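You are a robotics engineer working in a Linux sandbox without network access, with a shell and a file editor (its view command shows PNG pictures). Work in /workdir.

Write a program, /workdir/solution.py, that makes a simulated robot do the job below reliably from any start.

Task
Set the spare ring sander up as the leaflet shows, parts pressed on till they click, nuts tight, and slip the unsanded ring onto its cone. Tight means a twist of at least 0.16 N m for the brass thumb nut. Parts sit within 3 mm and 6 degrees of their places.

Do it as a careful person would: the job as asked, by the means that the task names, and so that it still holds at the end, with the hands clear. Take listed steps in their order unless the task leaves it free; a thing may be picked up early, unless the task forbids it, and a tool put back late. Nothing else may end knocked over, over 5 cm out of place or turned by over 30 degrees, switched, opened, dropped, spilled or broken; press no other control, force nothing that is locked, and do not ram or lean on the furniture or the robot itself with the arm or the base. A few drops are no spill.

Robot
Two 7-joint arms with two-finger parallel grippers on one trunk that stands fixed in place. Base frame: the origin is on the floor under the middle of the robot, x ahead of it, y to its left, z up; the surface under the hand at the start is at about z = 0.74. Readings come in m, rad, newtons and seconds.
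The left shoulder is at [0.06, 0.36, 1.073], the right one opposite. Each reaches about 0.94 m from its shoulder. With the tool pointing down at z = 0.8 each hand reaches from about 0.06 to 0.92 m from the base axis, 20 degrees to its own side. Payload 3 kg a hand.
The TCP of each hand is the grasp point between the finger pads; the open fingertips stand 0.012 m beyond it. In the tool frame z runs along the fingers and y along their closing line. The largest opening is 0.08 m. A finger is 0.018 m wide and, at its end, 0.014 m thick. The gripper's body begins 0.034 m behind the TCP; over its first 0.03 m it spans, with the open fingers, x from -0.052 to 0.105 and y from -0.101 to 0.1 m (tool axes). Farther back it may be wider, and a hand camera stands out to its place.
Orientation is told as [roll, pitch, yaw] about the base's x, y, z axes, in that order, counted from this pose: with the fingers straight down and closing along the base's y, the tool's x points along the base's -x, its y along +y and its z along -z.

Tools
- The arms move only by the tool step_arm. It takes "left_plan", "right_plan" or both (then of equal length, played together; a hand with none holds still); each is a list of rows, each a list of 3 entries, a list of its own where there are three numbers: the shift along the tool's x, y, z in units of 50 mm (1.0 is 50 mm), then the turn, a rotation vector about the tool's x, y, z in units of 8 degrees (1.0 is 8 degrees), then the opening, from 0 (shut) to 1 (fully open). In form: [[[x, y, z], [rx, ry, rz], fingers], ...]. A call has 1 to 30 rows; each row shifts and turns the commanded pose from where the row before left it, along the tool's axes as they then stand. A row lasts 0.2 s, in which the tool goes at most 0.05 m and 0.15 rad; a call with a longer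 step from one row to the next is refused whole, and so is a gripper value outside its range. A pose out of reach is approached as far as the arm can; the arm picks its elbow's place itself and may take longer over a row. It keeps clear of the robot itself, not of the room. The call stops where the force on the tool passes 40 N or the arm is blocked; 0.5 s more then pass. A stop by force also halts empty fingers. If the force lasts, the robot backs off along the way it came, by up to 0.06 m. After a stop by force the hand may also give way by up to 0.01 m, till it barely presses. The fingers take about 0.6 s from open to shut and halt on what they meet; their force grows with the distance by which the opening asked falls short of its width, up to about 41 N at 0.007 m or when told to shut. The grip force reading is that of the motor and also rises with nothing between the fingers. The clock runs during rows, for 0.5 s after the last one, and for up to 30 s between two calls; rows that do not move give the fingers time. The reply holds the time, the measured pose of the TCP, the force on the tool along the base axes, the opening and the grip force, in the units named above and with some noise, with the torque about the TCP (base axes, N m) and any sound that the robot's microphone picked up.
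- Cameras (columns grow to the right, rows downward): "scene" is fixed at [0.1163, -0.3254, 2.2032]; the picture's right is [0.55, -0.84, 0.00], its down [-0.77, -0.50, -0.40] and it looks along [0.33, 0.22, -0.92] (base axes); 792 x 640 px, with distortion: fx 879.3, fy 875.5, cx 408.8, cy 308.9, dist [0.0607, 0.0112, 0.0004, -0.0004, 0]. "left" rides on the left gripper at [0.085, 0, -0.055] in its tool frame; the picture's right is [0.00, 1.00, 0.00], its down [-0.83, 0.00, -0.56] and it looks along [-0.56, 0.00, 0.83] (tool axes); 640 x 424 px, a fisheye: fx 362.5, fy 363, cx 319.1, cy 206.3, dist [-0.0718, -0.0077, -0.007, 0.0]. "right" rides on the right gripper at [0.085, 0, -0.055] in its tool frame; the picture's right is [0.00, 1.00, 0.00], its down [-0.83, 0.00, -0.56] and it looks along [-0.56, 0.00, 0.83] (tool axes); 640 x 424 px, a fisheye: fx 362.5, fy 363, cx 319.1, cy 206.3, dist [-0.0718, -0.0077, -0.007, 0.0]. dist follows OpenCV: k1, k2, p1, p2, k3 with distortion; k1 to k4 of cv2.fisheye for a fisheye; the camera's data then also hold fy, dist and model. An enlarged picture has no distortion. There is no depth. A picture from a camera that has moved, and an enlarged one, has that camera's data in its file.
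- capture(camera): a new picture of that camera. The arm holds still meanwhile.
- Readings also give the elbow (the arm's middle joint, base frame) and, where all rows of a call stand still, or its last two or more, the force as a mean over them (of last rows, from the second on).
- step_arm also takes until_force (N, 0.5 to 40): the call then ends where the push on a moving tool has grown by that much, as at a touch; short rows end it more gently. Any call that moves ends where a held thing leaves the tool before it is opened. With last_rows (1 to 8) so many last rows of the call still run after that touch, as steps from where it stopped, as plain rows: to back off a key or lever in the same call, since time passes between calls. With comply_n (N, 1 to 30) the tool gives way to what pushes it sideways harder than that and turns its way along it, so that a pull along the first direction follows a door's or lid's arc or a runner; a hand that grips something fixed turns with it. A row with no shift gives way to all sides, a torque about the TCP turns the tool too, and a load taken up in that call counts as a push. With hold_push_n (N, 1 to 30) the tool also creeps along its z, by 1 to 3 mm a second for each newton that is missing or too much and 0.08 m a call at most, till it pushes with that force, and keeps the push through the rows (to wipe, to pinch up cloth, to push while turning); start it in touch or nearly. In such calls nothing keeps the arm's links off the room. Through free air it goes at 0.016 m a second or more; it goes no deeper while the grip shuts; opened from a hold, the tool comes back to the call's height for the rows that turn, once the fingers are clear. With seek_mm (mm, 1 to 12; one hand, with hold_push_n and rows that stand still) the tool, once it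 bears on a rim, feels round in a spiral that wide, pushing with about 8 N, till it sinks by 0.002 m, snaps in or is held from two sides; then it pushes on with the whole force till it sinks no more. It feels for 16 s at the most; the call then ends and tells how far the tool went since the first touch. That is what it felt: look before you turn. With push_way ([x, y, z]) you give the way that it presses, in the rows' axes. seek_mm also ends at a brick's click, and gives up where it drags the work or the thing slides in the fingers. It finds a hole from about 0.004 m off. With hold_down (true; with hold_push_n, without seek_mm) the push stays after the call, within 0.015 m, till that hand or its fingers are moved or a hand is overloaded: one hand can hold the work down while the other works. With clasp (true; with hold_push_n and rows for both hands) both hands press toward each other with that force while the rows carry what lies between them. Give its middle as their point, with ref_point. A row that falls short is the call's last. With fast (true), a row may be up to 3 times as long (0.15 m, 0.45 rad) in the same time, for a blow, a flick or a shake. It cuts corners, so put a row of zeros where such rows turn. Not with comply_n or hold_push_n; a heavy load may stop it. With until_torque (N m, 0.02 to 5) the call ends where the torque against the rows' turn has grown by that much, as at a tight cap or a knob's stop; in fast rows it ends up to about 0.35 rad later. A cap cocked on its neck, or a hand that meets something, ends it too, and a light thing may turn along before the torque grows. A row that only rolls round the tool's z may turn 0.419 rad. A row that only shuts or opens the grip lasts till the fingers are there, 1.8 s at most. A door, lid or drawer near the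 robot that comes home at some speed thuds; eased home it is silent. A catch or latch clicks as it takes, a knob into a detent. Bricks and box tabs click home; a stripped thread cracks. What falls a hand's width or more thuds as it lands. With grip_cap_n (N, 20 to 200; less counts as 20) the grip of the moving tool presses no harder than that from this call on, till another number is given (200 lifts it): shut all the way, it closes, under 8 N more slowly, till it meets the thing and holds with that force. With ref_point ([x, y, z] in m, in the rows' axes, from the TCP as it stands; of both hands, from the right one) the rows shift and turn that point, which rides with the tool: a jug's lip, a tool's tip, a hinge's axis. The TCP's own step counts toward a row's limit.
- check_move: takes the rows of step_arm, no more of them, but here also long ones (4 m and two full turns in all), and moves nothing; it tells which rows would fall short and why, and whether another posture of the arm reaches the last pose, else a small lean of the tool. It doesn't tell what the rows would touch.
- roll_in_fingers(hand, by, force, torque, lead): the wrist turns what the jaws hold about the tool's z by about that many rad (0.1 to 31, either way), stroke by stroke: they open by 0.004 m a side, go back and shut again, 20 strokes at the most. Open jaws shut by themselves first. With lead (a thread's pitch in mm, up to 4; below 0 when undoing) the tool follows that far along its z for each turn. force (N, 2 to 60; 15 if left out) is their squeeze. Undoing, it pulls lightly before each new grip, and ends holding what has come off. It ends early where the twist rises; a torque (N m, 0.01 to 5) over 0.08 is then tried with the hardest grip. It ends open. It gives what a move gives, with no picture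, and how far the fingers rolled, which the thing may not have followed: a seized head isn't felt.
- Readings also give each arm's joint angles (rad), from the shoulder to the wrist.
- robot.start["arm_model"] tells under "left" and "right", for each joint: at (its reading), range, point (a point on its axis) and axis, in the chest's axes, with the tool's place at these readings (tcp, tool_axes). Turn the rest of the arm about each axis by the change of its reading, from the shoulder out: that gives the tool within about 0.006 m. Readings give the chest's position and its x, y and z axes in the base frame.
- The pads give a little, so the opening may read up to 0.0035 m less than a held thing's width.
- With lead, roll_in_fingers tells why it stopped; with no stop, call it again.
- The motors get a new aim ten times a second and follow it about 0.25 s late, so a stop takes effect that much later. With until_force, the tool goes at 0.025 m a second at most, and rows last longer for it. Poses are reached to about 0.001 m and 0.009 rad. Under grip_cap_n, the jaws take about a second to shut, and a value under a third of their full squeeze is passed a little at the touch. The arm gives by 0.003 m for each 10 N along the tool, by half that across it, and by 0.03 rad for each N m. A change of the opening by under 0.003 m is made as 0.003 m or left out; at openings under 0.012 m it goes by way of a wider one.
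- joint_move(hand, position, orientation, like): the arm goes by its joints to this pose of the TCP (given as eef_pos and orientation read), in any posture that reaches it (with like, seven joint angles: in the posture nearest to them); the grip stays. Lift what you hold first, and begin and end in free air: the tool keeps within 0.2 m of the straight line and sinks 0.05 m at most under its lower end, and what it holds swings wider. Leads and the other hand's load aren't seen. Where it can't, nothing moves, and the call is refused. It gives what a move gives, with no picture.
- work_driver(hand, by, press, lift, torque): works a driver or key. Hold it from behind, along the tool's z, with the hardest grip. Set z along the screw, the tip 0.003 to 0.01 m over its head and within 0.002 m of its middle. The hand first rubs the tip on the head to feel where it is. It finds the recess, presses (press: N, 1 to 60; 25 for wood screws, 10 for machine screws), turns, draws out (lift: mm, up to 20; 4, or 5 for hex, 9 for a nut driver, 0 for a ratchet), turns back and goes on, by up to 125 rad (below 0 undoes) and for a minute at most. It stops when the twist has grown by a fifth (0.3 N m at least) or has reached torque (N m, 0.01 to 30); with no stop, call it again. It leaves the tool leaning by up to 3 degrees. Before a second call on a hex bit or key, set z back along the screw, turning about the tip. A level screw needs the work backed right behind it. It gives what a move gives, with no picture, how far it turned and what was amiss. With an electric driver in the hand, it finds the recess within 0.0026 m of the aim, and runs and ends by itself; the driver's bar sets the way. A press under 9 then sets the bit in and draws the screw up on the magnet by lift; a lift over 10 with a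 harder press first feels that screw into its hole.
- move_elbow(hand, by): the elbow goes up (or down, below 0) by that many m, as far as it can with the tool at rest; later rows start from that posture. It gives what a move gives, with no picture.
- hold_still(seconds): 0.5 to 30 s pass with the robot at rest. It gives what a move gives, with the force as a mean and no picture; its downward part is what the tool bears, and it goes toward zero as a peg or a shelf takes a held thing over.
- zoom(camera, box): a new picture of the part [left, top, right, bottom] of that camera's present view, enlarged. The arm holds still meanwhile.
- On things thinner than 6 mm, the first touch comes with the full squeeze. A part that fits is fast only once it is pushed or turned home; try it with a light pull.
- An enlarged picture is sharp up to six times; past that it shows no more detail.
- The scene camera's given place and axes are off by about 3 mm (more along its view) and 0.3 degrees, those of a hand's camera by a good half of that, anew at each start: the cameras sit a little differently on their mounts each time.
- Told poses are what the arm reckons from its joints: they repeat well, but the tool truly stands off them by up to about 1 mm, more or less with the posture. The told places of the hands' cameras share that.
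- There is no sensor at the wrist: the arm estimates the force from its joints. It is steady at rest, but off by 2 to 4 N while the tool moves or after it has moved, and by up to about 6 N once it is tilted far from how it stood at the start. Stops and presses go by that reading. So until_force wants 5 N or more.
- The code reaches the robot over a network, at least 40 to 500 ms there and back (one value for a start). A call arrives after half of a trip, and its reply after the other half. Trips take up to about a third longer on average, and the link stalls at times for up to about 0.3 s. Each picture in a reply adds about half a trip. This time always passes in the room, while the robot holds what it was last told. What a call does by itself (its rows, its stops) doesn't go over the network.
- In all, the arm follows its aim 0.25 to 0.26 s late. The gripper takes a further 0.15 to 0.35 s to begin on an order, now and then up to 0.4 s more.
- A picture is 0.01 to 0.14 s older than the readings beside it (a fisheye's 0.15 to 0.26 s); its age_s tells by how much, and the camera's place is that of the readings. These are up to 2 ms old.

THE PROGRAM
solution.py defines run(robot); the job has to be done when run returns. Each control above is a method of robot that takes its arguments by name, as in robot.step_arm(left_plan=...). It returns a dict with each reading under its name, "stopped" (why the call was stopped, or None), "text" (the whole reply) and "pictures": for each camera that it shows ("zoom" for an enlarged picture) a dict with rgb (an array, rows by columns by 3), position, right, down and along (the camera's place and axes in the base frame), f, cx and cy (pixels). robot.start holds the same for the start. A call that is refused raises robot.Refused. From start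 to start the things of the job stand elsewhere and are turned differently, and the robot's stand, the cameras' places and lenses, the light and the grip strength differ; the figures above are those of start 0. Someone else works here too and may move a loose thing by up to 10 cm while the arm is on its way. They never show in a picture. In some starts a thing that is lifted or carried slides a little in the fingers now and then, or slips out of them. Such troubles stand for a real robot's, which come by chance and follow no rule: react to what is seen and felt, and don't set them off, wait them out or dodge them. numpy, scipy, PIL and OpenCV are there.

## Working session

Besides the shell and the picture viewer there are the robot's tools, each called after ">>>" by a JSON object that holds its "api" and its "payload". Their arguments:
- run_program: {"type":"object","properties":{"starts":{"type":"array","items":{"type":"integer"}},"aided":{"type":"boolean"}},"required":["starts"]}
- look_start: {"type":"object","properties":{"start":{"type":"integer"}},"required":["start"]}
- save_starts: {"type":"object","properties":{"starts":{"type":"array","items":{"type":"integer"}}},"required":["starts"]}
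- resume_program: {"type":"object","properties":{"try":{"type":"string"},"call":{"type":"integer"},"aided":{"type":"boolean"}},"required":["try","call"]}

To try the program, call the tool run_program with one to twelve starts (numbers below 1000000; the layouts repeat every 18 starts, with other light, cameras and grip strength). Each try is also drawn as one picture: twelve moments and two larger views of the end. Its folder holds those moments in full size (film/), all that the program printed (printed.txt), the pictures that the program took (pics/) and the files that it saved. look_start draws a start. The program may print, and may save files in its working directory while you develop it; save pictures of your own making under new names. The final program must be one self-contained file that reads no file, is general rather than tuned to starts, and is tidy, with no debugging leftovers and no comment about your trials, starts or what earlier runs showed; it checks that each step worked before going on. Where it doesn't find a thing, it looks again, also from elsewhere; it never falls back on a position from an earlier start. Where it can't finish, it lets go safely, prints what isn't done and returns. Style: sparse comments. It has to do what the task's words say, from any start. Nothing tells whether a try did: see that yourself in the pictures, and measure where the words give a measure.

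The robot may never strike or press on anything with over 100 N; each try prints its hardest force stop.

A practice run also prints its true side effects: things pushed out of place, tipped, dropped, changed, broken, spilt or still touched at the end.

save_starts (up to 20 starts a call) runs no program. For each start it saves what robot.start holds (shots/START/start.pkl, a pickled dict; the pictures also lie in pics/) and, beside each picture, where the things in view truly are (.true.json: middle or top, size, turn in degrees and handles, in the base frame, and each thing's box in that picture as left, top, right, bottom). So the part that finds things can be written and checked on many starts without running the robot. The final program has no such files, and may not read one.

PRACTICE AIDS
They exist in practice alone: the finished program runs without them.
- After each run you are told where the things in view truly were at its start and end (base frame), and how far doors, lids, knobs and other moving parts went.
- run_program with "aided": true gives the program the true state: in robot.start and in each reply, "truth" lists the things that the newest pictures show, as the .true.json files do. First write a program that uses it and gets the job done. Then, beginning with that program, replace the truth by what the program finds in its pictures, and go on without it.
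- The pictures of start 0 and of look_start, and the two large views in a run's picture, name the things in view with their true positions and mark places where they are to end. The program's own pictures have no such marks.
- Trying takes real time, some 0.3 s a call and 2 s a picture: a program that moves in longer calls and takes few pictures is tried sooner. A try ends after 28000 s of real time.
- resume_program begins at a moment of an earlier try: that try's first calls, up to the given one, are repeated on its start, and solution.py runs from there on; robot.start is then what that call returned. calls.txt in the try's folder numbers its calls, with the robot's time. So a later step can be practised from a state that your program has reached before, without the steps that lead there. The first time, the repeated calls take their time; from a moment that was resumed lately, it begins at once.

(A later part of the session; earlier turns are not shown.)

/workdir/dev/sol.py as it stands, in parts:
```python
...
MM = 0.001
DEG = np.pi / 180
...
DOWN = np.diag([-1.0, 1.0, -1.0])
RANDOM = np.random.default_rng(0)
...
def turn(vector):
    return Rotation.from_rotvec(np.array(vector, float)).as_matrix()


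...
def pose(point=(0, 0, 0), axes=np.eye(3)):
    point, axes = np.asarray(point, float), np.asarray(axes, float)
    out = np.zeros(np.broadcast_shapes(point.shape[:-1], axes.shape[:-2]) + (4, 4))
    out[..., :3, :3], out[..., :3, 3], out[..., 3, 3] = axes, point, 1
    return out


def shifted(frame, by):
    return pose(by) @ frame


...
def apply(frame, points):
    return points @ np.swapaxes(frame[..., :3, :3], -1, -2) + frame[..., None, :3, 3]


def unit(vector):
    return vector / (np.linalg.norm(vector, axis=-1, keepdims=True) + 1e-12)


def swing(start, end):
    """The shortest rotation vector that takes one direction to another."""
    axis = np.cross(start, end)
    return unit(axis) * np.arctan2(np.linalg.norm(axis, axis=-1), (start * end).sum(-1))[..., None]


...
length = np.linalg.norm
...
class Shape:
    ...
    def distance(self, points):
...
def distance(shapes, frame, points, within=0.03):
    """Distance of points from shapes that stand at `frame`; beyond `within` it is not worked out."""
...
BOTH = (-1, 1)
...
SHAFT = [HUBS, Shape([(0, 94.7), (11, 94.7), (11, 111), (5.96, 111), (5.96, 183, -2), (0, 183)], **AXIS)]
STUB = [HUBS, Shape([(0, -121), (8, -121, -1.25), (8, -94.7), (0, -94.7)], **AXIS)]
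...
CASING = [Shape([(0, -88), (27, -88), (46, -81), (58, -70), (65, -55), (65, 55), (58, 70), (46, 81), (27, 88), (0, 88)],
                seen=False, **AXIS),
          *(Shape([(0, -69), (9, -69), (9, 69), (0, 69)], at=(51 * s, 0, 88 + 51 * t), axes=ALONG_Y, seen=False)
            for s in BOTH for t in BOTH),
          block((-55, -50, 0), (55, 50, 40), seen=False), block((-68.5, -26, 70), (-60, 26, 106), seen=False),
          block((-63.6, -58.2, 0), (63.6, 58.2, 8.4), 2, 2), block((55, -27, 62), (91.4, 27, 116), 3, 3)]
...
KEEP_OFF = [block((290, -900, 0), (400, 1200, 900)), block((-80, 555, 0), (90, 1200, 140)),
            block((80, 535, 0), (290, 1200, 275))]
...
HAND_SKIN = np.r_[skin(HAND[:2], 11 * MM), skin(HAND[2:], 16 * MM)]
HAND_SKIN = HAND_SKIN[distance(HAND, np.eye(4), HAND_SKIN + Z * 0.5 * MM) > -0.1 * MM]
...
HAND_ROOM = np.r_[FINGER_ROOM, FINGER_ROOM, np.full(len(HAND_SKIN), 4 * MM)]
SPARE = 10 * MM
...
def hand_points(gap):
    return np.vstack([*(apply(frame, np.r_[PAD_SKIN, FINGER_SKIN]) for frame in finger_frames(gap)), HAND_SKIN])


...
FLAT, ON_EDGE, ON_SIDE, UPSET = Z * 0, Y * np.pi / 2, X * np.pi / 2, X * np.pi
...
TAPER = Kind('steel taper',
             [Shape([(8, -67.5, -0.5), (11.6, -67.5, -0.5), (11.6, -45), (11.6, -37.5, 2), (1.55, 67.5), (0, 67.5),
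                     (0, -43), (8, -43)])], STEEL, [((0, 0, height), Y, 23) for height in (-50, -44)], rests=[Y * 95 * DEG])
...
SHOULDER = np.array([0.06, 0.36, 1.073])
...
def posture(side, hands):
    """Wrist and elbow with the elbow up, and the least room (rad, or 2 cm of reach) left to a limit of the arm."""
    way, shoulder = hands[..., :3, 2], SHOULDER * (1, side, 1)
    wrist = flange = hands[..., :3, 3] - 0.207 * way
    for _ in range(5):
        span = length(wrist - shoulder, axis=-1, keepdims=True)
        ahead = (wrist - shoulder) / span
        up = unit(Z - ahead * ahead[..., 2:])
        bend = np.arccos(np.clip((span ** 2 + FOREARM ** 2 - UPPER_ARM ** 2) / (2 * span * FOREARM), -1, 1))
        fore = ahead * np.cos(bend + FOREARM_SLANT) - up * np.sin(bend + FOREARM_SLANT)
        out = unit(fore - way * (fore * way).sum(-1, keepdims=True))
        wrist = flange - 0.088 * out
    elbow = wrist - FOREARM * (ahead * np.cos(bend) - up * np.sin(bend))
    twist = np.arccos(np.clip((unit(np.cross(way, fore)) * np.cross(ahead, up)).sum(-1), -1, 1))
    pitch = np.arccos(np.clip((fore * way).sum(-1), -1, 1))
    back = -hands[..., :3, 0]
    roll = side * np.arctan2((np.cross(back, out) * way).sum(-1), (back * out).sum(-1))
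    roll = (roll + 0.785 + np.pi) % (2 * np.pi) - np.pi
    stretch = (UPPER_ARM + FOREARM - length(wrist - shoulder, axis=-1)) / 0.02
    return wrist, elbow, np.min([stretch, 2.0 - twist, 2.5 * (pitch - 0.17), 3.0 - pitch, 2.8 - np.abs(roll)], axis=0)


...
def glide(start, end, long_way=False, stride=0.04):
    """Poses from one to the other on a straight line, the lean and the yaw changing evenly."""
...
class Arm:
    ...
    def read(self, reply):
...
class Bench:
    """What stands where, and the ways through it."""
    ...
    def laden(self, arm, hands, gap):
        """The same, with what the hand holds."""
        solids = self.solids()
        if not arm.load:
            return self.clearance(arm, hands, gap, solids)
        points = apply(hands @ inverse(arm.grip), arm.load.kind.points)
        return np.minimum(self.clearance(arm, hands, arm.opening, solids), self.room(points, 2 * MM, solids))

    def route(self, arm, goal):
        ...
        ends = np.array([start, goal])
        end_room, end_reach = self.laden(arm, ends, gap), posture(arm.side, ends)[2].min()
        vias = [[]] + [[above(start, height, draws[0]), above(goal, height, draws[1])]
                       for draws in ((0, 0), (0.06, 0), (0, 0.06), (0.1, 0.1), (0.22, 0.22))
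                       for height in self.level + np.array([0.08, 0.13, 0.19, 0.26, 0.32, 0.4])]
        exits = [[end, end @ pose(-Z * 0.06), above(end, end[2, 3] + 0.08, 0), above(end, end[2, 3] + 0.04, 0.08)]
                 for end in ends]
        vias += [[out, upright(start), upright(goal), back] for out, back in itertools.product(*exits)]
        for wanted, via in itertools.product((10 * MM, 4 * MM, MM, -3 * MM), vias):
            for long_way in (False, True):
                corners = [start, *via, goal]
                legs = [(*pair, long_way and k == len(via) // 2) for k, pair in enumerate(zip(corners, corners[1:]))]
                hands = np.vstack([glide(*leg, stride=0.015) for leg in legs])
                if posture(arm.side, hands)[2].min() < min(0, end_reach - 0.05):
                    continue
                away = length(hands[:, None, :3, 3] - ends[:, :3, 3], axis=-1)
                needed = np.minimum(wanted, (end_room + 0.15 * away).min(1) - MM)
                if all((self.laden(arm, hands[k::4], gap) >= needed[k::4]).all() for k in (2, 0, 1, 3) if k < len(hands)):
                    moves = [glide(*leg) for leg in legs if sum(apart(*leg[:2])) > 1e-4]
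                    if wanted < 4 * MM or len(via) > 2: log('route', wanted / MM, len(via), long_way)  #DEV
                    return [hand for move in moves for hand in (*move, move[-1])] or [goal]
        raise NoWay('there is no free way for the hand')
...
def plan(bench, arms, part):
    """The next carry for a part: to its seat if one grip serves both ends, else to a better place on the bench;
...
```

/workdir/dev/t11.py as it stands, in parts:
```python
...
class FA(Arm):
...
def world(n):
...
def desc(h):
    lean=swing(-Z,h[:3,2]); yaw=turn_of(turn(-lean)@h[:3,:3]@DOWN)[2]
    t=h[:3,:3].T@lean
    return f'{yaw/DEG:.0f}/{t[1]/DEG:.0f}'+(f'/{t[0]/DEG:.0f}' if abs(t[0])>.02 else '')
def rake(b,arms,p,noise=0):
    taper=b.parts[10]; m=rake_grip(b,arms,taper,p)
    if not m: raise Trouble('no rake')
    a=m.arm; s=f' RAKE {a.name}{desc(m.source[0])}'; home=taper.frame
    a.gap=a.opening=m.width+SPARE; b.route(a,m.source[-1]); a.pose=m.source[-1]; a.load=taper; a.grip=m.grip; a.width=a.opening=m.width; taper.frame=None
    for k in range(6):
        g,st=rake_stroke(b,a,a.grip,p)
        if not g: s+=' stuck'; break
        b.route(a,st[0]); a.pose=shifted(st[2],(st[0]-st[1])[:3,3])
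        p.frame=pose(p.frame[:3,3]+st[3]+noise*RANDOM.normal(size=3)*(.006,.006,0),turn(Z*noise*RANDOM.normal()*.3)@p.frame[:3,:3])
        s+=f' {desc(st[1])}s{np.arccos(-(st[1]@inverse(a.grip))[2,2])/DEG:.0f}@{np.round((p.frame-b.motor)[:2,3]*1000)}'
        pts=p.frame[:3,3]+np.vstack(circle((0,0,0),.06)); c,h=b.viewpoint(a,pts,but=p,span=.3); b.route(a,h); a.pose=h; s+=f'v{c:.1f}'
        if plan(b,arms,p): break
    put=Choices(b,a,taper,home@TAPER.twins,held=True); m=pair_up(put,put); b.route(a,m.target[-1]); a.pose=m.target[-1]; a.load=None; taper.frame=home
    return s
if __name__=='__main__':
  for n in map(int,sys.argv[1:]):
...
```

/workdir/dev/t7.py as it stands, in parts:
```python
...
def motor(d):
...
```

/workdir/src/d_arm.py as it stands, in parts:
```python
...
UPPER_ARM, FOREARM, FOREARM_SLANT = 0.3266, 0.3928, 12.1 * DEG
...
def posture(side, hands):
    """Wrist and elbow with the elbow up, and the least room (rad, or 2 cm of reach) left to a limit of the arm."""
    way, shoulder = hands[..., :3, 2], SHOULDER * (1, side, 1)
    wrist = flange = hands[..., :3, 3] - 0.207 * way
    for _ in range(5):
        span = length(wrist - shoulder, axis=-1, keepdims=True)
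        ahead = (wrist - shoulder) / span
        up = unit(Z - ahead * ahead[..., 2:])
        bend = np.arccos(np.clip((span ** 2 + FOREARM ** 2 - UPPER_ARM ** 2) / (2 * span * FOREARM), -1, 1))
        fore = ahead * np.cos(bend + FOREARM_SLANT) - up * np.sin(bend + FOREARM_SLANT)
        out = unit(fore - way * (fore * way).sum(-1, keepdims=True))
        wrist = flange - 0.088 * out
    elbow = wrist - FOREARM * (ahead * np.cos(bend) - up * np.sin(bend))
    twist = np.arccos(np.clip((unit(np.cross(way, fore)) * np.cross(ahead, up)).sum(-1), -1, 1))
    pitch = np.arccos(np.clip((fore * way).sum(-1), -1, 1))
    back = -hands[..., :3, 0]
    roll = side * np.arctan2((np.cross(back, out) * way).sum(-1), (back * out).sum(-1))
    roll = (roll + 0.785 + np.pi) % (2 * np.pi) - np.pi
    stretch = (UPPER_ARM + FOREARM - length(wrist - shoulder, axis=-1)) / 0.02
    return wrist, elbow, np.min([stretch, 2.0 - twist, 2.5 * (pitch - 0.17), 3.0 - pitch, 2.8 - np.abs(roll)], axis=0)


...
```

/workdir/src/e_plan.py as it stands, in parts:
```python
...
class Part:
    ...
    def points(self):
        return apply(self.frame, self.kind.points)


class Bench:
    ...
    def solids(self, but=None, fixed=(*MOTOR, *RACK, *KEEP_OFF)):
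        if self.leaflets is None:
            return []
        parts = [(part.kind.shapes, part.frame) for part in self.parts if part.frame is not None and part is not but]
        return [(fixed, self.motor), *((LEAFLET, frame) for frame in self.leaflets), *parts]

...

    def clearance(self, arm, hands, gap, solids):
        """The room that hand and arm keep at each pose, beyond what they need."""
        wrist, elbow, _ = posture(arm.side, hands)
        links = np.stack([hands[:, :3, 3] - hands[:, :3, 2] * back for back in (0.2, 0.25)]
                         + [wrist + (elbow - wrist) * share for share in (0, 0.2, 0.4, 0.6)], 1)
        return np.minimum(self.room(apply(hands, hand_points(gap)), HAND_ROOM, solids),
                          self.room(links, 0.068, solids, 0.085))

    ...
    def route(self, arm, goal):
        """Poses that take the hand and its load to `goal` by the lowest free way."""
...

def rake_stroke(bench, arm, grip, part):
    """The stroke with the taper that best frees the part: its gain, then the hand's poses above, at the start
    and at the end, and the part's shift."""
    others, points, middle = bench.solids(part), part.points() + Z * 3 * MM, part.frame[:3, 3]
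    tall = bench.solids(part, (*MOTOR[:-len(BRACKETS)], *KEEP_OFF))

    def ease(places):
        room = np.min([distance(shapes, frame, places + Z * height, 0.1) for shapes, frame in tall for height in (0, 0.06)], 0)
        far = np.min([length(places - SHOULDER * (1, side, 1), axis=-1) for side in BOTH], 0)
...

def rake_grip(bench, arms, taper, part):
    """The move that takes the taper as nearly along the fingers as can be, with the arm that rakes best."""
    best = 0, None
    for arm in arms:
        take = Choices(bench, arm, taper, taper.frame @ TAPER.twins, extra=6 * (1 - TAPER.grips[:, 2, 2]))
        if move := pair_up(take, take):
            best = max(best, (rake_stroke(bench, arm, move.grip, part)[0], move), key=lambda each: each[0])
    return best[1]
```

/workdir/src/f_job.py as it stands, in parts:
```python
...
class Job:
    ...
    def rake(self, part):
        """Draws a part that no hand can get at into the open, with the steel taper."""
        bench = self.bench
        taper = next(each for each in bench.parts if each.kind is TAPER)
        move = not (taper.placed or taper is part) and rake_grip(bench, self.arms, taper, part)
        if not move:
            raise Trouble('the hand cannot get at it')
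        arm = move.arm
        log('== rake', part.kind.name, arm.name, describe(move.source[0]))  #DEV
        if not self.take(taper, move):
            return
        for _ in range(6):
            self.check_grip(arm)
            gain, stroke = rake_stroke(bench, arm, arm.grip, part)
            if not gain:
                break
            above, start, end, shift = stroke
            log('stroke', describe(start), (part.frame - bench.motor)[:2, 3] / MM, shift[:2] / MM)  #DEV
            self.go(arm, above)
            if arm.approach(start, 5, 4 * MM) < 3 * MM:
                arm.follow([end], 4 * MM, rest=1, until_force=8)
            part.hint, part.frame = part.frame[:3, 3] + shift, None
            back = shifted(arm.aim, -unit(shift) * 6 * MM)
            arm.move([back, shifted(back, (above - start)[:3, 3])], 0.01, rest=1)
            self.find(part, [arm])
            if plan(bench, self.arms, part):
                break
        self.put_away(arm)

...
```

```bash
cd /workdir && python - <<'EOF'
def sub(old,new,cnt=1):
    global s
    assert s.count(old)==cnt,(s.count(old),old)
    s=s.replace(old,new)
def between(a,b,new):
    global s
    i=s.index(a); j=s.index(b,i)
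    s=s[:i]+new+s[j:]
p='src/e_plan.py'; s=open(p).read()
between('def rake_stroke(','def rake_grip(','''def rake_shifts(bench, part):
    """Slides over the bench that bring the part into more open ground or nearer, as (gain, shift), best first."""
    middle, tall = part.frame[:3, 3], bench.solids(part, (*CASING, *SHAFT, *STUB, *KEEP_OFF))

    def ease(places):
        room = np.min([distance(shapes, frame, places + Z * height, 0.1) for shapes, frame in tall for height in (0, 0.06)], 0)
        far = np.min([length(places - SHOULDER * (1, side, 1), axis=-1) for side in BOTH], 0)
        return room - np.maximum(0, far - 0.76)

    angles, spans = np.arange(0, 360, 15)[:, None] * DEG, np.arange(9) * 0.01
    ways = unit(turn(angles * Z) @ part.frame[:3, np.abs(part.frame[2, :3]).argmin()] * (1, 1, 0))
    shifts = ways[:, None] * spans[:, None]
    room = bench.room(part.points() + Z * 3 * MM + shifts[:, :, None], 0, bench.solids(part), 4 * MM)
    gains = ease(middle + shifts) - ease(middle[None]) + 0.1 * spans
    gains *= np.cumprod(room > room[:, :1] - MM, 1) * (1 - 0.6 * (not part.kind.round) * np.sin(2 * angles) ** 4)
    found = [(row[k], each[k]) for row, each in zip(gains, shifts) for k in {row.argmax(), row[:4].argmax()}]
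    return sorted((each for each in found if each[0] > 8 * MM), key=lambda each: -each[0])


def rake_stroke(bench, arm, grip, part):
    """The best slide that the taper's tip can give the part: its gain, then the shift and the hand's poses
    above the stroke, at its start and at its end."""
    slants = np.array([FLAT, *(turn(Z * way * DEG) @ X * slant * DEG for way in range(0, 360, 15) for slant in range(8, 60, 8))])
    axes = turn(slants) @ DOWN
    ups, along, backs = -axes[:, None, :, 2], np.arange(0, 136, 7.5)[:, None] * MM, np.arange(0, 130, 3) * MM
    radii = np.minimum(1.6 * MM + 0.096 * along[:, 0], 11.6 * MM)
    hands = pose(67.5 * MM * ups[:, 0], axes)[:, None] @ TAPER.twins @ grip
    lean = np.arccos(np.clip(-hands[..., 2, 2], -1, 1))
    tip = np.r_[part.frame[:2, 3], bench.level + np.clip(1.2 * (part.frame[2, 3] - bench.level), 7 * MM, 16 * MM)]
    for gain, shift in rake_shifts(bench, part):
        way = unit(shift)
        spines = tip + (ups * along)[:, None] - backs[:, None, None] * way
        touching = bench.room(spines, radii, [(part.kind.shapes, part.frame)], 5 * MM) < 3 * MM
        starts = tip - way * ((touching * backs).max(1, keepdims=True) + 4 * MM)
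        path = starts[:, None] + np.linspace(0, 1, 5)[:, None] * (shift + 5 * MM * way)
        free = bench.room(path[:, :, None] + (ups * along)[:, None], radii, bench.solids(part), 5 * MM).min(1) > 3 * MM
        overhang = np.maximum(0, ups[:, 0] @ way)
        rows, columns = np.nonzero((free & (overhang < 0.5))[:, None] & (lean < 66 * DEG))
        strokes = shifted(hands[rows, columns, None], np.concatenate([path[:, ::4] + 0.05 * ups, path], 1)[rows])
        reach = posture(arm.side, strokes)[2].min(1)
        costs = length(slants[rows], axis=1) ** 2 + 2 * overhang[rows] + lean[rows, columns] ** 2 + 3 * np.maximum(0, 0.6 - reach)
        strokes = strokes[reach > 0.2][np.argsort(costs[reach > 0.2])]
        rough = bench.room(apply(strokes[:, 2::4], HAND_SKIN[::9]), 4 * MM, bench.solids()).min(1)
        options = [(min(bench.clearance(arm, each, 23 * MM, bench.solids()).min(), 8 * MM), each) for each in strokes[rough > 0][:12]]
        room, stroke = max(options, key=lambda each: each[0], default=(0, None))
        if room > 0:
            return gain, (shift, *stroke[[0, 2, -1]])
    return 0, None


''')
sub("extra=6 * (1 - TAPER.grips[:, 2, 2]))","extra=8 * (1 - TAPER.grips[:, 2, 2]) + 60 * (TAPER.grips[:, 2, 3] + 0.06))")
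open(p,'w').write(s)
p='src/f_job.py'; s=open(p).read()
sub("above, start, end, shift = stroke","shift, above, start, end = stroke")
open(p,'w').write(s)
p='dev/t11.py'; s=open(p).read()
sub("        b.route(a,st[0]); a.pose","        st=(*st[1:],st[0]); b.route(a,st[0]); a.pose")
sub("@{np.round((p.frame","c{b.clearance(a,np.array(st[:3]),.023,b.solids(p)).min()*1000:.0f}@{np.round((p.frame")
open(p,'w').write(s)
EOF
cd dev; (LOOSE=1 timeout 550 python t11.py 2 8 9 10 > /tmp/a.txt 2>&1 &) ; sleep 3; LOOSE=1 timeout 550 python t11.py 11 14 15 > /tmp/b.txt 2>&1; sleep 45; cat /tmp/a.txt /tmp/b.txt | sed 's/| pan.*//'
```

```text
2 12s capacitor: TROUBLE no rake | cover: L-107/-20>-90/-20(0.4) | nut: TROUBLE no rake [7s] | nut: L91/-0>0/-0(0.0) 
8 9s capacitor: TROUBLE no rake [5s] | cover: L-39/-20>-90/-20(0.8) | nut: L-155/-0>0/-0(0.0) | nut: L-15/10>-150/10(0.1) 
9 9s capacitor: L-72/-20>-60/60@[-10.44.](4.3) L30/-0>-90/-0(0.0) | cover: L-71/-0>-90/-0(0.0) | nut: L-18/15>-150/15(0.2) | nut: TROUBLE no rake [7s] 
10 12s capacitor: TROUBLE no rake [5s] | cover: L41/-10>-90/-10(0.1) | nut: L91/40>-150/40(1.8) | nut: TROUBLE no rake 
11 8s capacitor: TROUBLE no rake [5s] | cover: L-5/-0>-90/-0(0.0) | nut: L0/15>-150/15(0.2) | nut: L-85/-0>0/-0(0.0) 
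14 8s capacitor: L-28/-20>-90/60@[-4.41.](3.7) L-0/-0>-90/-0(0.0) | cover: TROUBLE no rake [6s] | nut: L-173/-0>0/-0(0.0) | nut: L-49/15>-150/15(0.2) 
15 14s capacitor: L-105/50>-120/-30@[-28.44.](2.8) L-30/35>90/35(1.3) [6s] | cover: L-68/-0>-90/-0(0.0) | nut: L-126/-0>0/-0(0.0) | nut: TROUBLE no rake [6s] 
```

```bash
cd /workdir && sed -i 's/\[(part.kind.shapes, part.frame)\], 5 \* MM) < 3/[(part.kind.shapes, part.frame)]) < 3/; s/radii, bench.solids(part), 5 \* MM).min(1)/radii, bench.solids(part)).min(1)/' src/e_plan.py
cd dev; (LOOSE=1 timeout 550 python t11.py 2 8 9 10 > /tmp/a.txt 2>&1 &) ; sleep 3; LOOSE=1 timeout 550 python t11.py 11 14 15 > /tmp/b.txt 2>&1; while pgrep -f t11.py >/dev/null; do sleep 2; done; cat /tmp/a.txt /tmp/b.txt | sed 's/| pan.*//'
```

```text
2 12s capacitor: TROUBLE no rake | cover: L-107/-20>-90/-20(0.4) | nut: RAKE L90/35 -165/-15s40c4@[-80. 161.]v1.2 L-42/-0>0/-0(0.0) [7s] | nut: L91/-0>0/-0(0.0) 
8 49s capacitor: RAKE L90/35 -59/-47/2s8c9@[ 11. 164.]v2.8 30/-23s32c14@[-65. 188.]v1.3 L-32/-10>180/-10@[-34.11.](0.1) L-90/50>-150/-30@[-34.11.](1.9) L-60/30>90/30(1.3) [45s] | cover: L-39/-20>-90/-20(0.8) | nut: L-155/-0>0/-0(0.0) | nut: L-15/10>-150/10(0.1) 
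9 8s capacitor: L-72/-20>-60/60@[-10.44.](4.3) L30/-0>-90/-0(0.0) | cover: L-71/-0>-90/-0(0.0) | nut: L-18/15>-150/15(0.2) | nut: RAKE L90/35 -19/-30/23s32c6@[ 93. 157.]v1.5 L-158/-0>0/-0(0.0) [6s] 
10 36s capacitor: RAKE L90/35 -52/-58/19s16c0@[101. 130.]v1.6 -62/-48/-4s8c14@[ 21. 129.]v2.2 51/-8/11s48c14@[-57. 148.]v1.2 L166/30>60/30@[-7.26.](1.1) TROUBLE there is no free way for the hand [25s] | cover: L41/-10>-90/-10(0.1) | nut: L91/40>-150/40(1.8) | nut: RAKE L90/35 -58/-22/-28s40c16@[-119. -114.]v1.5 L165/15>165/15(0.2) [6s] 
11 25s capacitor: RAKE L90/35 51/-8/11s48c9@[-55. 138.]v1.4 L161/25>120/35@[-7.14.](2.6) L-60/-25>30/55@[-34.2.](2.3) L-60/30>90/30(1.0) [23s] | cover: L-5/-0>-90/-0(0.0) | nut: L0/15>-150/15(0.2) | nut: L-85/-0>0/-0(0.0) 
14 19s capacitor: L-28/-20>-90/60@[-4.41.](3.7) L-0/-0>-90/-0(0.0) | cover: RAKE L90/35 38/-36/18s24c9@[ 88. 144.]v1.3 34/-24/8s32c15@[  8. 140.]v1.9 60/1s56c15@[-72. 135.]v1.2 -155/-16/-10s40c9@[-76. 215.]v1.2 L-72/-0>-90/-0(0.0) [17s] | nut: L-173/-0>0/-0(0.0) | nut: L-49/15>-150/15(0.2) 
15 16s capacitor: L-105/50>-120/-30@[-28.44.](2.8) L-30/35>90/35(1.3) [6s] | cover: L-68/-0>-90/-0(0.0) | nut: L-126/-0>0/-0(0.0) | nut: RAKE L90/35 -92/-39/-4s16c14@[ 88. 196.]v1.3 L-137/-0>0/-0(0.0) [8s] 
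```

```bash
cd /workdir && python - <<'EOF'
def sub(old,new,cnt=1):
    global s
    assert s.count(old)==cnt,(s.count(old),old)
    s=s.replace(old,new)
def between(a,b,new):
    global s
    i=s.index(a); j=s.index(b,i)
    s=s[:i]+new+s[j:]
p='src/e_plan.py'; s=open(p).read()
between('def rake_stroke(','def rake_grip(','''def rake_stroke(bench, arm, grip, part):
    """The best slide that the taper's tip can give the part: its gain, then the shift and the hand's poses
    above the stroke, at its start and at its end."""
    tip = np.r_[part.frame[:2, 3], bench.level + np.clip(1.2 * (part.frame[2, 3] - bench.level), 7 * MM, 16 * MM)]
    points = part.points()[part.points()[:, 2] > tip[2] - 3 * MM] - tip
    spine = np.arange(-67.5, 68, 7.5)[:, None] * MM * Z
    radii = np.minimum(8.1 * MM - 0.096 * spine[:, 2], 11.6 * MM)
    limits = np.array([1, 1, np.pi, 0 if part.kind.round else 9 * MM])

    def judge(trials, shift):
        """Scores and strokes of trials: the taper's slant and spin, and its tip's place across the part."""
        way, axes = unit(shift), turn(trials[:, :3] * (1, 1, 0)) @ DOWN @ turn(trials[:, 2:3] * Z)
        ups, overhang = -axes[:, None, :, 2], -axes[:, :, 2] @ way
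        back = (points[:, 2] * (overhang[:, None] / ups[..., 2] + 0.1) - points @ way).max(1, keepdims=True) + 6 * MM
        path = (tip + trials[:, 3:] * np.cross(Z, way) - back * way)[:, None] + np.linspace(0, 1, 4)[:, None] * (shift + 5 * MM * way)
        tapers = pose(np.concatenate([path[:, ::3] + 0.05 * ups, path], 1) + 67.5 * MM * ups, axes[:, None])
        strokes = tapers @ grip
        lean, reach = np.arccos(np.clip(-strokes[:, 0, 2, 2], -1, 1)), posture(arm.side, strokes)[2].min(1)
        slant = length(trials[:, :2], axis=1)
        able = (lean < 66 * DEG) & (reach > 0.2) & (overhang < 0.5) & (slant < 1)
        room = np.full(len(trials), -np.inf)
        room[able] = np.minimum(bench.room(apply(tapers[able], spine), radii + 2 * MM, bench.solids(part)).min(1),
                                bench.clearance(arm, strokes[able, 2], 23 * MM, bench.solids(), 3))
        costs = slant ** 2 + lean ** 2 + 2 * np.maximum(0, overhang) + 3 * np.maximum(0, 0.6 - reach) + 60 * np.abs(trials[:, 3])
        return np.minimum(room, 8 * MM) / (2 * MM) - costs, strokes

    for gain, shift in rake_shifts(bench, part):
        trials = RANDOM.uniform(-1, 1, (2500, 4)) * limits
        for spread in (0.1, 0.05, 0.03, 0):
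            scores, strokes = judge(trials, shift)
            best = np.argsort(-scores)[:12]
            trials = np.r_[trials[best], trials[best].repeat(12, 0) + RANDOM.normal(size=(144, 4)) * limits * (1, 1, 0.5, 3) * spread]
            trials[:, 3] = trials[:, 3].clip(-limits[3], limits[3])
        for score, stroke in zip(scores[best], strokes[best]):
            if score > -4 and bench.clearance(arm, stroke, 23 * MM, bench.solids()).min() > 0:
                return gain, (shift, *stroke[[0, 2, -1]])
    return 0, None


''')
sub('''    def clearance(self, arm, hands, gap, solids):
        """The room that hand and arm keep at each pose, beyond what they need."""''','''    def clearance(self, arm, hands, gap, solids, every=1):
        """The room that hand and arm keep at each pose, beyond what they need."""''')
sub("self.room(apply(hands, hand_points(gap)), HAND_ROOM, solids),","self.room(apply(hands, hand_points(gap)[::every]), HAND_ROOM[::every], solids),")
open(p,'w').write(s)
EOF
cd dev; (LOOSE=1 timeout 550 python t11.py 2 8 9 > /tmp/a.txt 2>&1 &) ; sleep 3; LOOSE=1 timeout 550 python t11.py 10 11 14 15 > /tmp/b.txt 2>&1; while pgrep -f t11.py >/dev/null; do sleep 2; done; cat /tmp/a.txt /tmp/b.txt | sed 's/| pan.*//'
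```

```text
2 38s capacitor: RAKE L90/35 -28/-48/25s22c3@[ 78. 127.]v1.6 -53/-41/8s15c6@[ 84. 206.]v1.4 L-5/-5>-30/-5@[-7.20.](0.1) L60/45>-90/-35@[-7.20.](2.1) L180/-0>-90/-0(0.8) [28s] | cover: L-107/-20>-90/-20(0.4) | nut: RAKE L90/35 -115/-37/-15s22c0@[-80. 161.]v1.3 L-42/-0>0/-0(0.0) [9s] | nut: L91/-0>0/-0(0.0) 
8 48s capacitor: RAKE L90/35 -76/-46/-5s10c15@[ 11. 164.]v2.8 33/-25/4s30c16@[-65. 188.]v1.2 L-32/-10>180/-10@[-34.11.](0.1) L-90/50>-150/-30@[-34.11.](1.9) L-60/30>90/30(1.3) [44s] | cover: L-39/-20>-90/-20(0.8) | nut: L-155/-0>0/-0(0.0) | nut: L-15/10>-150/10(0.1) 
9 16s capacitor: L-72/-20>-60/60@[-10.44.](4.3) L30/-0>-90/-0(0.0) | cover: L-71/-0>-90/-0(0.0) | nut: L-18/15>-150/15(0.2) | nut: RAKE L90/35 -27/-31/19s29c3@[ 93. 157.]v1.5 L-158/-0>0/-0(0.0) [14s] 
10 48s capacitor: RAKE L90/35 -61/-64/13s14c1@[101. 130.]v1.6 -58/-48/-4s8c13@[ 21. 129.]v2.2 56/-9/11s47c11@[-57. 148.]v1.2 L166/30>60/30@[-7.26.](1.1) TROUBLE there is no free way for the hand [35s] | cover: L41/-10>-90/-10(0.1) | nut: L91/40>-150/40(1.8) | nut: RAKE L90/35 -51/-27/-22s34c1@[-119. -114.]v1.5 L165/15>165/15(0.2) [8s] 
11 27s capacitor: RAKE L90/35 66/-8/7s47c11@[-55. 138.]v1.3 L161/25>120/35@[-7.14.](2.6) L-60/-25>30/55@[-34.2.](2.3) L-60/30>90/30(1.0) [24s] | cover: L-5/-0>-90/-0(0.0) | nut: L0/15>-150/15(0.2) | nut: L-85/-0>0/-0(0.0) 
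14 18s capacitor: L-28/-20>-90/60@[-4.41.](3.7) L-0/-0>-90/-0(0.0) | cover: RAKE L90/35 -73/-45/-21s20c6@[ 88. 144.]v1.4 30/-29/6s26c9@[  8. 140.]v1.9 59/-8/8s48c10@[-72. 135.]v1.2 -140/-22/-13s35c5@[-76. 215.]v1.3 L-72/-0>-90/-0(0.0) [16s] | nut: L-173/-0>0/-0(0.0) | nut: L-49/15>-150/15(0.2) 
15 17s capacitor: L-105/50>-120/-30@[-28.44.](2.8) L-30/35>90/35(1.3) [6s] | cover: L-68/-0>-90/-0(0.0) | nut: L-126/-0>0/-0(0.0) | nut: RAKE L90/35 -90/-37/-5s19c2@[ 88. 196.]v1.3 L-137/-0>0/-0(0.0) [10s] 
```

```bash
cd /workdir && python - <<'EOF'
def sub(old,new,cnt=1):
    global s
    assert s.count(old)==cnt,(s.count(old),old)
    s=s.replace(old,new)
p='src/e_plan.py'; s=open(p).read()
sub('''        room[able] = np.minimum(bench.room(apply(tapers[able], spine), radii + 2 * MM, bench.solids(part)).min(1),
                                bench.clearance(arm, strokes[able, 2], 23 * MM, bench.solids(), 3))
''','''        room[able] = np.min([bench.room(apply(tapers[able], spine), radii + 2 * MM, bench.solids(part)).min(1),
                             *(bench.clearance(arm, strokes[able, k], 23 * MM, bench.solids(), 3) for k in (2, 5))], 0)
''')
open(p,'w').write(s)
EOF
cd dev; cat > t37.py <<'EOF'
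from t11 import *
import sol, inspect, textwrap
def explain(b,a,goal):
    src=textwrap.dedent(inspect.getsource(sol.Bench.route))
    src=src.replace("(10 * MM, 4 * MM, MM, -3 * MM)","(MM,)").replace("            if posture(arm.side, hands)[2].min() < min(0, end_reach - 0.05):","            r=posture(arm.side, hands)[2]; c=self.laden(arm,hands,gap); OUT.append((round(r.min(),2),round(c.min()*1000,1),len(via),long_way,int(r.argmin()),int(c.argmin()),len(hands)))\n            if True:")
    ns=dict(sol.__dict__,OUT=[]); exec(src,ns)
    try: ns['route'](b,a,goal)
    except Trouble: pass
    print('start',a.aim[:3,3]-b.motor[:3,3],desc(a.aim),'goal',goal[:3,3]-b.motor[:3,3],desc(goal),b.laden(a,np.array([a.aim,goal]),a.gap)*1000,posture(a.side,np.array([a.aim,goal]))[2])
    O=ns['OUT']; print(sorted(O,key=lambda o:-o[0])[:4]); print(sorted(O,key=lambda o:-o[1])[:4]); print(sorted([o for o in O if o[0]>-.3],key=lambda o:-o[1])[:4])
if __name__=='__main__':
    b=world(10); arms=[FA(1),FA(-1)]; p=b.parts[0]; p.frame[:2,3]=b.motor[:2,3]+(-.057,.148)
    m=plan(b,arms,p); a=m.arm; print(desc(m.source[0]),desc(m.target[0]))
    a.gap=a.opening=m.width+SPARE; b.route(a,m.source[-1]); a.pose=m.source[-1]; a.load=p; a.grip=m.grip; a.opening=m.width; p.frame=None
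    explain(b,a,m.target[-1])
EOF
python t37.py
```

```text
166/30 60/30Traceback (most recent call last):
  File "/workdir/dev/t37.py", line 14, in <module>
    a.gap=a.opening=m.width+SPARE; b.route(a,m.source[-1]); a.pose=m.source[-1]; a.load=p; a.grip=m.grip; a.opening=m.width; p.frame=None
                                   ~~~~~~~^^^^^^^^^^^^^^^^
  File "/workdir/dev/sol.py", line 920, in route
    raise NoWay('there is no free way for the hand')
sol.NoWay: there is no free way for the hand
```

```bash
cd /workdir/dev; python - <<'EOF'
from t37 import *
b=world(10); arms=[FA(1),FA(-1)]; p=b.parts[0]; p.frame[:2,3]=b.motor[:2,3]+(-.057,.148)
m=plan(b,arms,p); a=m.arm; a.gap=a.opening=m.width+SPARE
for h in m.source: print(desc(h),posture(1,h)[2], h[:3,3]-b.motor[:3,3])
explain(b,a,m.source[-1])
EOF
```

```text
166/30 0.5117297081456204 [-0.06  0.15  0.02]
166/30 0.5195459358140502 [-0.06  0.15  0.03]
166/30 0.4135595508006178 [-0.06  0.15  0.08]
start [-0.46  0.56  0.38] 0/0 goal [-0.06  0.15  0.08] 166/30 [16. 16.] [1.74 0.41]
[(np.float64(-0.19), np.float64(16.0), 2, True, 42, 0, 50), (np.float64(-0.19), np.float64(16.0), 2, True, 45, 0, 53), (np.float64(-0.19), np.float64(16.0), 2, True, 50, 0, 59), (np.float64(-0.19), np.float64(16.0), 2, True, 58, 0, 70)]
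[(np.float64(-0.29), np.float64(16.0), 0, False, 32, 0, 43), (np.float64(-0.26), np.float64(16.0), 0, True, 33, 0, 43), (np.float64(-0.29), np.float64(16.0), 2, False, 33, 0, 45), (np.float64(-0.26), np.float64(16.0), 2, True, 34, 0, 45)]
[(np.float64(-0.29), np.float64(16.0), 0, False, 32, 0, 43), (np.float64(-0.26), np.float64(16.0), 0, True, 33, 0, 43), (np.float64(-0.29), np.float64(16.0), 2, False, 33, 0, 45), (np.float64(-0.26), np.float64(16.0), 2, True, 34, 0, 45)]
```

```bash
cd /workdir/dev; python - <<'EOF'
from t37 import *
import sol
b=world(10); arms=[FA(1),FA(-1)]; p=b.parts[0]; p.frame[:2,3]=b.motor[:2,3]+(-.057,.148)
m=plan(b,arms,p); a=m.arm; g=m.source[-1]
src=inspect.getsource(sol.posture).replace("return wrist, elbow, np.min([stretch, 2.0 - twist, 2.5 * (pitch - 0.17), 3.0 - pitch, 2.8 - np.abs(roll)], axis=0)","return np.c_[stretch,twist,pitch,roll]")
ns=dict(sol.__dict__); exec(src,ns)
out=unit((g[:3,3]-a.shoulder)*(1,1,0)); u=pose(np.r_[(a.shoulder+.5*out)[:2],1.06],turn(swing(g[:3,2],-Z))@g[:3,:3])
H=glide(u,g); print(np.c_[ns['posture'](1,H),posture(1,H)[2]])
print(ns['posture'](1,m.source))
EOF
```

```text
[[13.38  0.01  0.87 -2.29  0.51]
 [13.4   0.01  0.72 -2.28  0.52]
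 [13.23  0.02  0.57 -2.27  0.53]
 [12.88  0.04  0.43 -2.26  0.54]
 [12.32  0.07  0.29 -2.24  0.31]
 [11.55  0.12  0.17 -2.19 -0.  ]
 [10.55  0.08  0.09 -2.45 -0.2 ]
 [ 9.46  0.02  0.39 -2.39  0.41]]
[[ 8.67  0.05  0.37 -2.27]
 [ 8.83  0.05  0.38 -2.28]
 [ 9.46  0.02  0.39 -2.39]]
```

```bash
cd /workdir && python - <<'EOF'
def sub(old,new,cnt=1):
    global s
    assert s.count(old)==cnt,(s.count(old),old)
    s=s.replace(old,new)
p='src/d_arm.py'; s=open(p).read()
sub('''        wrist = flange - 0.088 * out
''','''        before, wrist = wrist, flange - 0.088 * out
''')
sub('''    stretch = (UPPER_ARM + FOREARM - length(wrist - shoulder, axis=-1)) / 0.02
    return wrist, elbow, np.min([stretch, 2.0 - twist, 2.5 * (pitch - 0.17), 3.0 - pitch, 2.8 - np.abs(roll)], axis=0)''',
'''    stretch = (UPPER_ARM + FOREARM - length(wrist - shoulder, axis=-1)) / 0.02
    folded = 2.5 * (pitch - 0.17) - length(wrist - before, axis=-1) / 0.03
    return wrist, elbow, np.min([stretch, 2.0 - twist, folded, 3.0 - pitch, 2.8 - np.abs(roll)], axis=0)''')
open(p,'w').write(s)
EOF
cd dev; (NOISE=1 timeout 570 python t11.py 0 1 2 3 4 5 6 7 8 > /tmp/a.txt 2>&1 &) ; sleep 3; NOISE=1 timeout 570 python t11.py 9 10 11 12 13 14 15 16 17 > /tmp/b.txt 2>&1; while pgrep -f t11.py >/dev/null; do sleep 2; done; cat /tmp/a.txt /tmp/b.txt | sed 's/capacitor:/cap/; s/ | / |/g; s/flange: L-90.*collar/…collar/'
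```

```text
0 38s cap L-112/45>-60/-35@[-4.26.](2.1) L-150/-20>-90/-20(0.8) [7s] |cover: L-119/-5>-90/-5(0.1) |nut: L56/-0>0/-0(0.0) |nut: L-61/15>-150/15(0.2) |flange: L-89/-10/15>-90/-10(0.9) |drum: L-90/-15>-90/-15(0.2) |wheel: L-90/10>-90/10(0.5) |…collar: L-90/0>-90/0(0.4) |pan: R-9/-0>90/-0(0.5) |taper: R90/-10>90/-10(0.9) [6s] |cone: R90/5>90/5(0.5) |ring: R90/10>90/10(0.8) [4s] |ring: R90/10>90/10(1.9) [5s]
1 42s cap L-157/35>-150/35@[-4.41.](2.7) L-150/-25>-120/55@[-4.41.](2.0) R150/30>90/30(2.5) [7s] |cover: R-156/5>90/5(0.7) |nut: L178/30>150/30(1.5) |nut: R2/15>-75/15(0.7) |…collar: L-90/0>-90/0/-15(0.5) |pan: R124/-0>90/-0(0.5) |taper: R90/-15>90/-15(1.4) [7s] |cone: R90/-10>90/-10(0.7) |ring: R90/-5>90/-5(0.8) [5s] |ring: R90/0>90/0(1.3) [5s]
2 71s cap RAKE L90/35 -31/-48/22s19c2@[ 71. 127.]v1.6 -46/-39/5s16c8@[ -9. 130.]v1.7 57/-6/7s49c8@[-83. 156.]v1.2 L90/45>-90/-35@[-7.20.](3.3) L180/-0>-90/-0(0.8) [32s] |cover: L-107/-20>-90/-20(0.4) |nut: RAKE L90/35 -107/-35/-16s24c1@[-82. 161.]v1.3 L-46/-0>0/-0(0.0) [10s] |nut: L91/-0>0/-0(0.0) |…collar: L-90/0>-90/0(0.4) |pan: R77/-0>90/-0(0.5) |taper: R90/-10>90/-10(0.9) [6s] |cone: R90/0>90/0(0.5) |ring: R90/0>90/0(0.7) [4s] |ring: R90/0>90/0(1.3) [4s]
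3 41s cap L-86/-30>60/50@[-7.26.](1.9) L150/-30>-90/-30(2.0) [12s] |cover: L-142/-30>-90/-30(0.8) |nut: L173/35>-150/35(1.9) |nut: L8/20>165/20(0.4) |…collar: L-90/0>-90/0(0.4) |pan: R82/-0>90/-0(0.5) |taper: R90/-10>90/-10(0.9) [5s] |cone: R90/0>90/0(0.5) |ring: R90/5>90/5(0.7) [5s] |ring: R90/0>90/0(1.3) [5s]
4 35s cap L-132/-30>-0/50@[-19.44.](1.9) L-90/30>90/30(1.8) [7s] |cover: L-33/-25>-90/-25(1.7) |nut: L166/30>-150/30(1.6) |nut: L52/20>165/20(0.4) |…collar: L-90/0>-90/0(0.4) |pan: R-5/-0>90/-0(0.5) |taper: R90/-10>90/-10(0.9) [5s] |cone: R90/0>90/0(0.5) |ring: R90/5>90/5(0.7) [4s] |ring: R90/0>90/0(1.3) [4s]
5 36s cap L-154/-0>-0/-0@[-4.44.](0.0) L-90/50>180/-30@[-4.44.](2.6) L90/5>-90/5(0.0) [5s] |cover: L-120/-0>-90/-0(0.0) |nut: L-167/-0>0/-0(0.0) |nut: L-107/-0>0/-0(0.0) |flange: L-89/-10/15>-90/-10(0.9) |drum: L-90/-15>-90/-15(0.2) |wheel: L-90/5>-90/5(0.4) [5s] |…collar: L-90/0>-90/0(0.4) |pan: R-54/-0>90/-0(0.5) |taper: R90/-5>90/-5(1.0) [6s] |cone: R90/5>90/5(0.5) |ring: R90/10>90/10(0.9) [5s] |ring: R90/15>90/15(2.0) [6s]
6 46s cap L-3/10>-60/10@[-34.8.](0.1) L-150/50>-150/-30@[-34.8.](2.7) L-60/30>90/30(1.3) [20s] |cover: L-16/-15>-90/-15(1.5) |nut: L0/10>-150/10(0.1) |nut: L47/5>165/5(0.0) |…collar: L-90/0>-90/0(0.4) |pan: R77/-0>90/-0(0.5) |taper: R90/-10>90/-10(0.9) [5s] |cone: R90/0>90/0(0.5) |ring: R90/0>90/0(0.7) [4s] |ring: R90/0>90/0(1.3)
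7 42s cap L116/50>-120/-30@[-7.23.](1.9) L-30/20>90/20(1.2) [13s] |cover: L40/-0>-90/-0(0.0) |nut: L44/-0>0/-0(0.0) |nut: L-28/-0>0/-0(0.3) |flange: L-89/-10/15>-90/-10(0.9) |drum: L-90/-15>-90/-15(0.2) |wheel: L-90/10>-90/10(0.5) [4s] |…collar: L-90/0>-90/0(0.4) |pan: R16/-0>90/-0(0.5) |taper: R90/-10>90/-10(0.9) [5s] |cone: R90/5>90/5(0.5) |ring: R90/10>90/10(0.8) |ring: R90/10>90/10(1.9) [5s]
8 55s cap RAKE L90/35 -38/-45/10s13c6@[  8. 168.]v2.6 0/-28/29s37c16@[-78. 184.]v1.4 L-79/-25>30/55@[-34.11.](2.9) L-60/30>90/30(1.3) [27s] |cover: L-39/-20>-90/-20(0.8) |nut: L-155/-0>0/-0(0.0) |nut: L-15/10>-150/10(0.1) |…collar: L-90/0>-90/0(0.4) |pan: R24/-0>90/-0(0.5) |taper: R90/-10>90/-10(0.9) [6s] |cone: R90/0>90/0(0.5) |ring: R90/0>90/0(0.7) [4s] |ring: R90/0>90/0(1.3)
9 46s cap L-72/-20>-60/60@[-10.44.](4.3) L30/-0>-90/-0(0.0) |cover: L-71/-0>-90/-0(0.0) |nut: L-18/15>-150/15(0.2) |nut: RAKE L90/35 -25/-27/13s30c3@[ 92. 156.]v1.5 L-173/-0>0/-0(0.0) [18s] |flange: L-89/-10/15>-90/-10(0.9) |drum: L-90/-15>-90/-15(0.2) |wheel: L-90/10>-90/10(0.5) |…collar: L-90/0>-90/0(0.4) |pan: R15/-0>90/-0(0.5) |taper: R90/-10>90/-10(0.9) [6s] |cone: R90/5>90/5(0.5) |ring: R90/10>90/10(0.8) |ring: R90/10>90/10(1.9) [5s]
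10 58s cap RAKE L90/35 -44/-60/26s23c4@[105. 137.]v1.7 -82/-42/-11s16c10@[136. 205.]v1.4 L132/45>120/45@[-4.26.](3.7) L-150/-25>60/55@[-7.20.](2.1) L-30/20>90/20(2.1) [24s] |cover: L41/-10>-90/-10(0.1) |nut: L91/40>-150/40(1.8) |nut: RAKE L90/35 -23/-41/-26s26c3@[-123. -115.]v1.5 L173/15>165/15(0.2) [8s] |…collar: L-90/0>-90/0(0.4) |pan: R-7/-0>90/-0(0.5) |taper: R90/-10>90/-10(0.9) [4s] |cone: R90/0>90/0(0.5) |ring: R90/5>90/5(0.7) |ring: R90/0>90/0(1.4)
11 62s cap RAKE L90/35 69/-8/5s48c13@[-54. 139.]v1.4 -85/-38s17c15@[-76. 129.]v1.2 -112/-32/-13s26c5@[-92. 147.]v1.2 L119/25>-90/25@[-34.2.](0.8) L0/50>-150/-30@[-34.2.](1.9) L-60/30>90/30(1.0) [34s] |cover: L-5/-0>-90/-0(0.0) |nut: L0/15>-150/15(0.2) |nut: L-85/-0>0/-0(0.0) |…collar: L-90/0>-90/0(0.4) |pan: R-19/0>-0/0(0.5) |taper: R90/-10>90/-10(0.9) [5s] |cone: R90/0>90/0(0.5) |ring: R90/0>90/0(0.7) |ring: R90/0>90/0(1.3)
12 41s cap L-14/-0>-0/-0@[-7.44.](0.0) L-90/50>180/-30@[-7.44.](2.6) L90/-10>-90/-10(1.3) [10s] |cover: L-89/-10>-90/-10(0.1) |nut: L-58/-25>-75/-25(2.0) [5s] |nut: L-33/15>165/15(0.2) |…collar: L-90/0>-90/0(0.4) |pan: R-51/-0>90/-0(0.5) |taper: R90/-10>90/-10(0.9) [4s] |cone: R90/0>90/0(0.5) |ring: R90/5>90/5(0.7) [4s] |ring: R90/0>90/0(1.4) [5s]
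13 57s cap L38/-0>180/-0@[-4.29.](0.0) L90/50>-150/-30@[-4.29.](1.9) L-60/35>90/35(1.6) [8s] |cover: L-166/25>90/25(1.9) [7s] |nut: L-166/-0>0/-0(0.0) |nut: R155/45>120/45(2.4) |flange: L-89/-10/15>-90/-10(1.4) [7s] |drum: L-90/-15>-90/-15(0.3) |wheel: L-90/0>-90/0(0.4) |…collar: L-90/0>-90/0(0.4) |pan: R80/-0>90/-0(0.5) |taper: R90/-5>90/-5(1.2) [6s] |cone: R90/5>90/5(0.7) |ring: R90/15>90/15(1.0) [5s] |ring: R90/0>90/0(2.0) [8s]
14 56s cap L-118/-0>-150/-0@[-4.29.](0.0) L-60/-30>90/50@[-4.29.](1.9) L180/5>-90/5(0.1) [6s] |cover: RAKE L90/35 -60/-54/-10s9c16@[ 86. 143.]v1.4 -66/-35s20c11@[ -1. 138.]v1.6 58/-9/8s47c14@[-77. 167.]v1.2 -170/-23s32c15@[-59. 249.]v1.3 L63/-0>-90/-0(0.0) [21s] |nut: L-173/-0>0/-0(0.0) |nut: L-49/15>-150/15(0.2) |flange: L-89/-10/15>-90/-10(0.9) |drum: L-90/-15>-90/-15(0.2) |wheel: L-90/5>-90/5(0.4) |…collar: L-90/0>-90/0(0.4) |pan: R65/-0>90/-0(0.5) |taper: R90/-5>90/-5(1.0) [5s] |cone: R90/5>90/5(0.5) |ring: R90/10>90/10(0.9) [5s] |ring: R90/15>90/15(2.0) [6s]
15 51s cap L-105/50>-120/-30@[-28.44.](2.8) L-30/35>90/35(1.3) [6s] |cover: L-68/-0>-90/-0(0.0) |nut: L-126/-0>0/-0(0.0) |nut: RAKE L90/35 -93/-35/-4s20c3@[ 82. 190.]v1.3 L-130/-0>0/-0(0.0) [14s] |flange: L-89/-10/15>-90/-10(0.9) |drum: L-90/-15>-90/-15(0.2) |wheel: L-90/5>-90/5(0.4) |…collar: L-90/0>-90/0(0.4) |pan: R100/-0>90/-0(0.5) |taper: R90/-5>90/-5(1.0) [5s] |cone: R90/5>90/5(0.5) |ring: R90/10>90/10(0.9) [5s] |ring: R90/15>90/15(2.0) [7s]
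16 41s cap L29/45>-150/-35@[-28.44.](2.1) L-60/35>90/35(1.6) [8s] |cover: L45/-10>-90/-10(0.1) |nut: L-11/-0>0/-0(0.0) |nut: L-92/-5>-45/-5(0.0) |flange: L-89/-10/15>-90/-10(0.9) |drum: L-90/-15>-90/-15(0.3) |wheel: L-90/0>-90/0(0.4) |…collar: L-90/0>-90/0(0.4) |pan: R-43/-0>90/-0(0.5) |taper: R90/-5>90/-5(1.2) [6s] |cone: R90/5>90/5(0.7) |ring: R90/15>90/15(1.0) [5s] |ring: R90/0>90/0(2.0) [5s]
17 32s cap R157/55>120/-25@[-31.26.](3.2) R-150/-0>90/-0(0.0) [4s] |cover: L24/-0>-90/-0(0.5) |nut: L-32/5>-150/5(0.0) |nut: L-150/10>165/10(1.1) |flange: L-89/-10/15>-90/-10(0.9) |drum: L-90/-15>-90/-15(0.3) |wheel: L-90/0>-90/0(0.4) |…collar: L-90/0>-90/0(0.4) |pan: R88/-0>90/-0(0.5) |taper: R90/-5>90/-5(1.2) [5s] |cone: R90/5>90/5(0.7) |ring: R90/15>90/15(1.0) [5s] |ring: R90/0>90/0(2.0) [5s]
```

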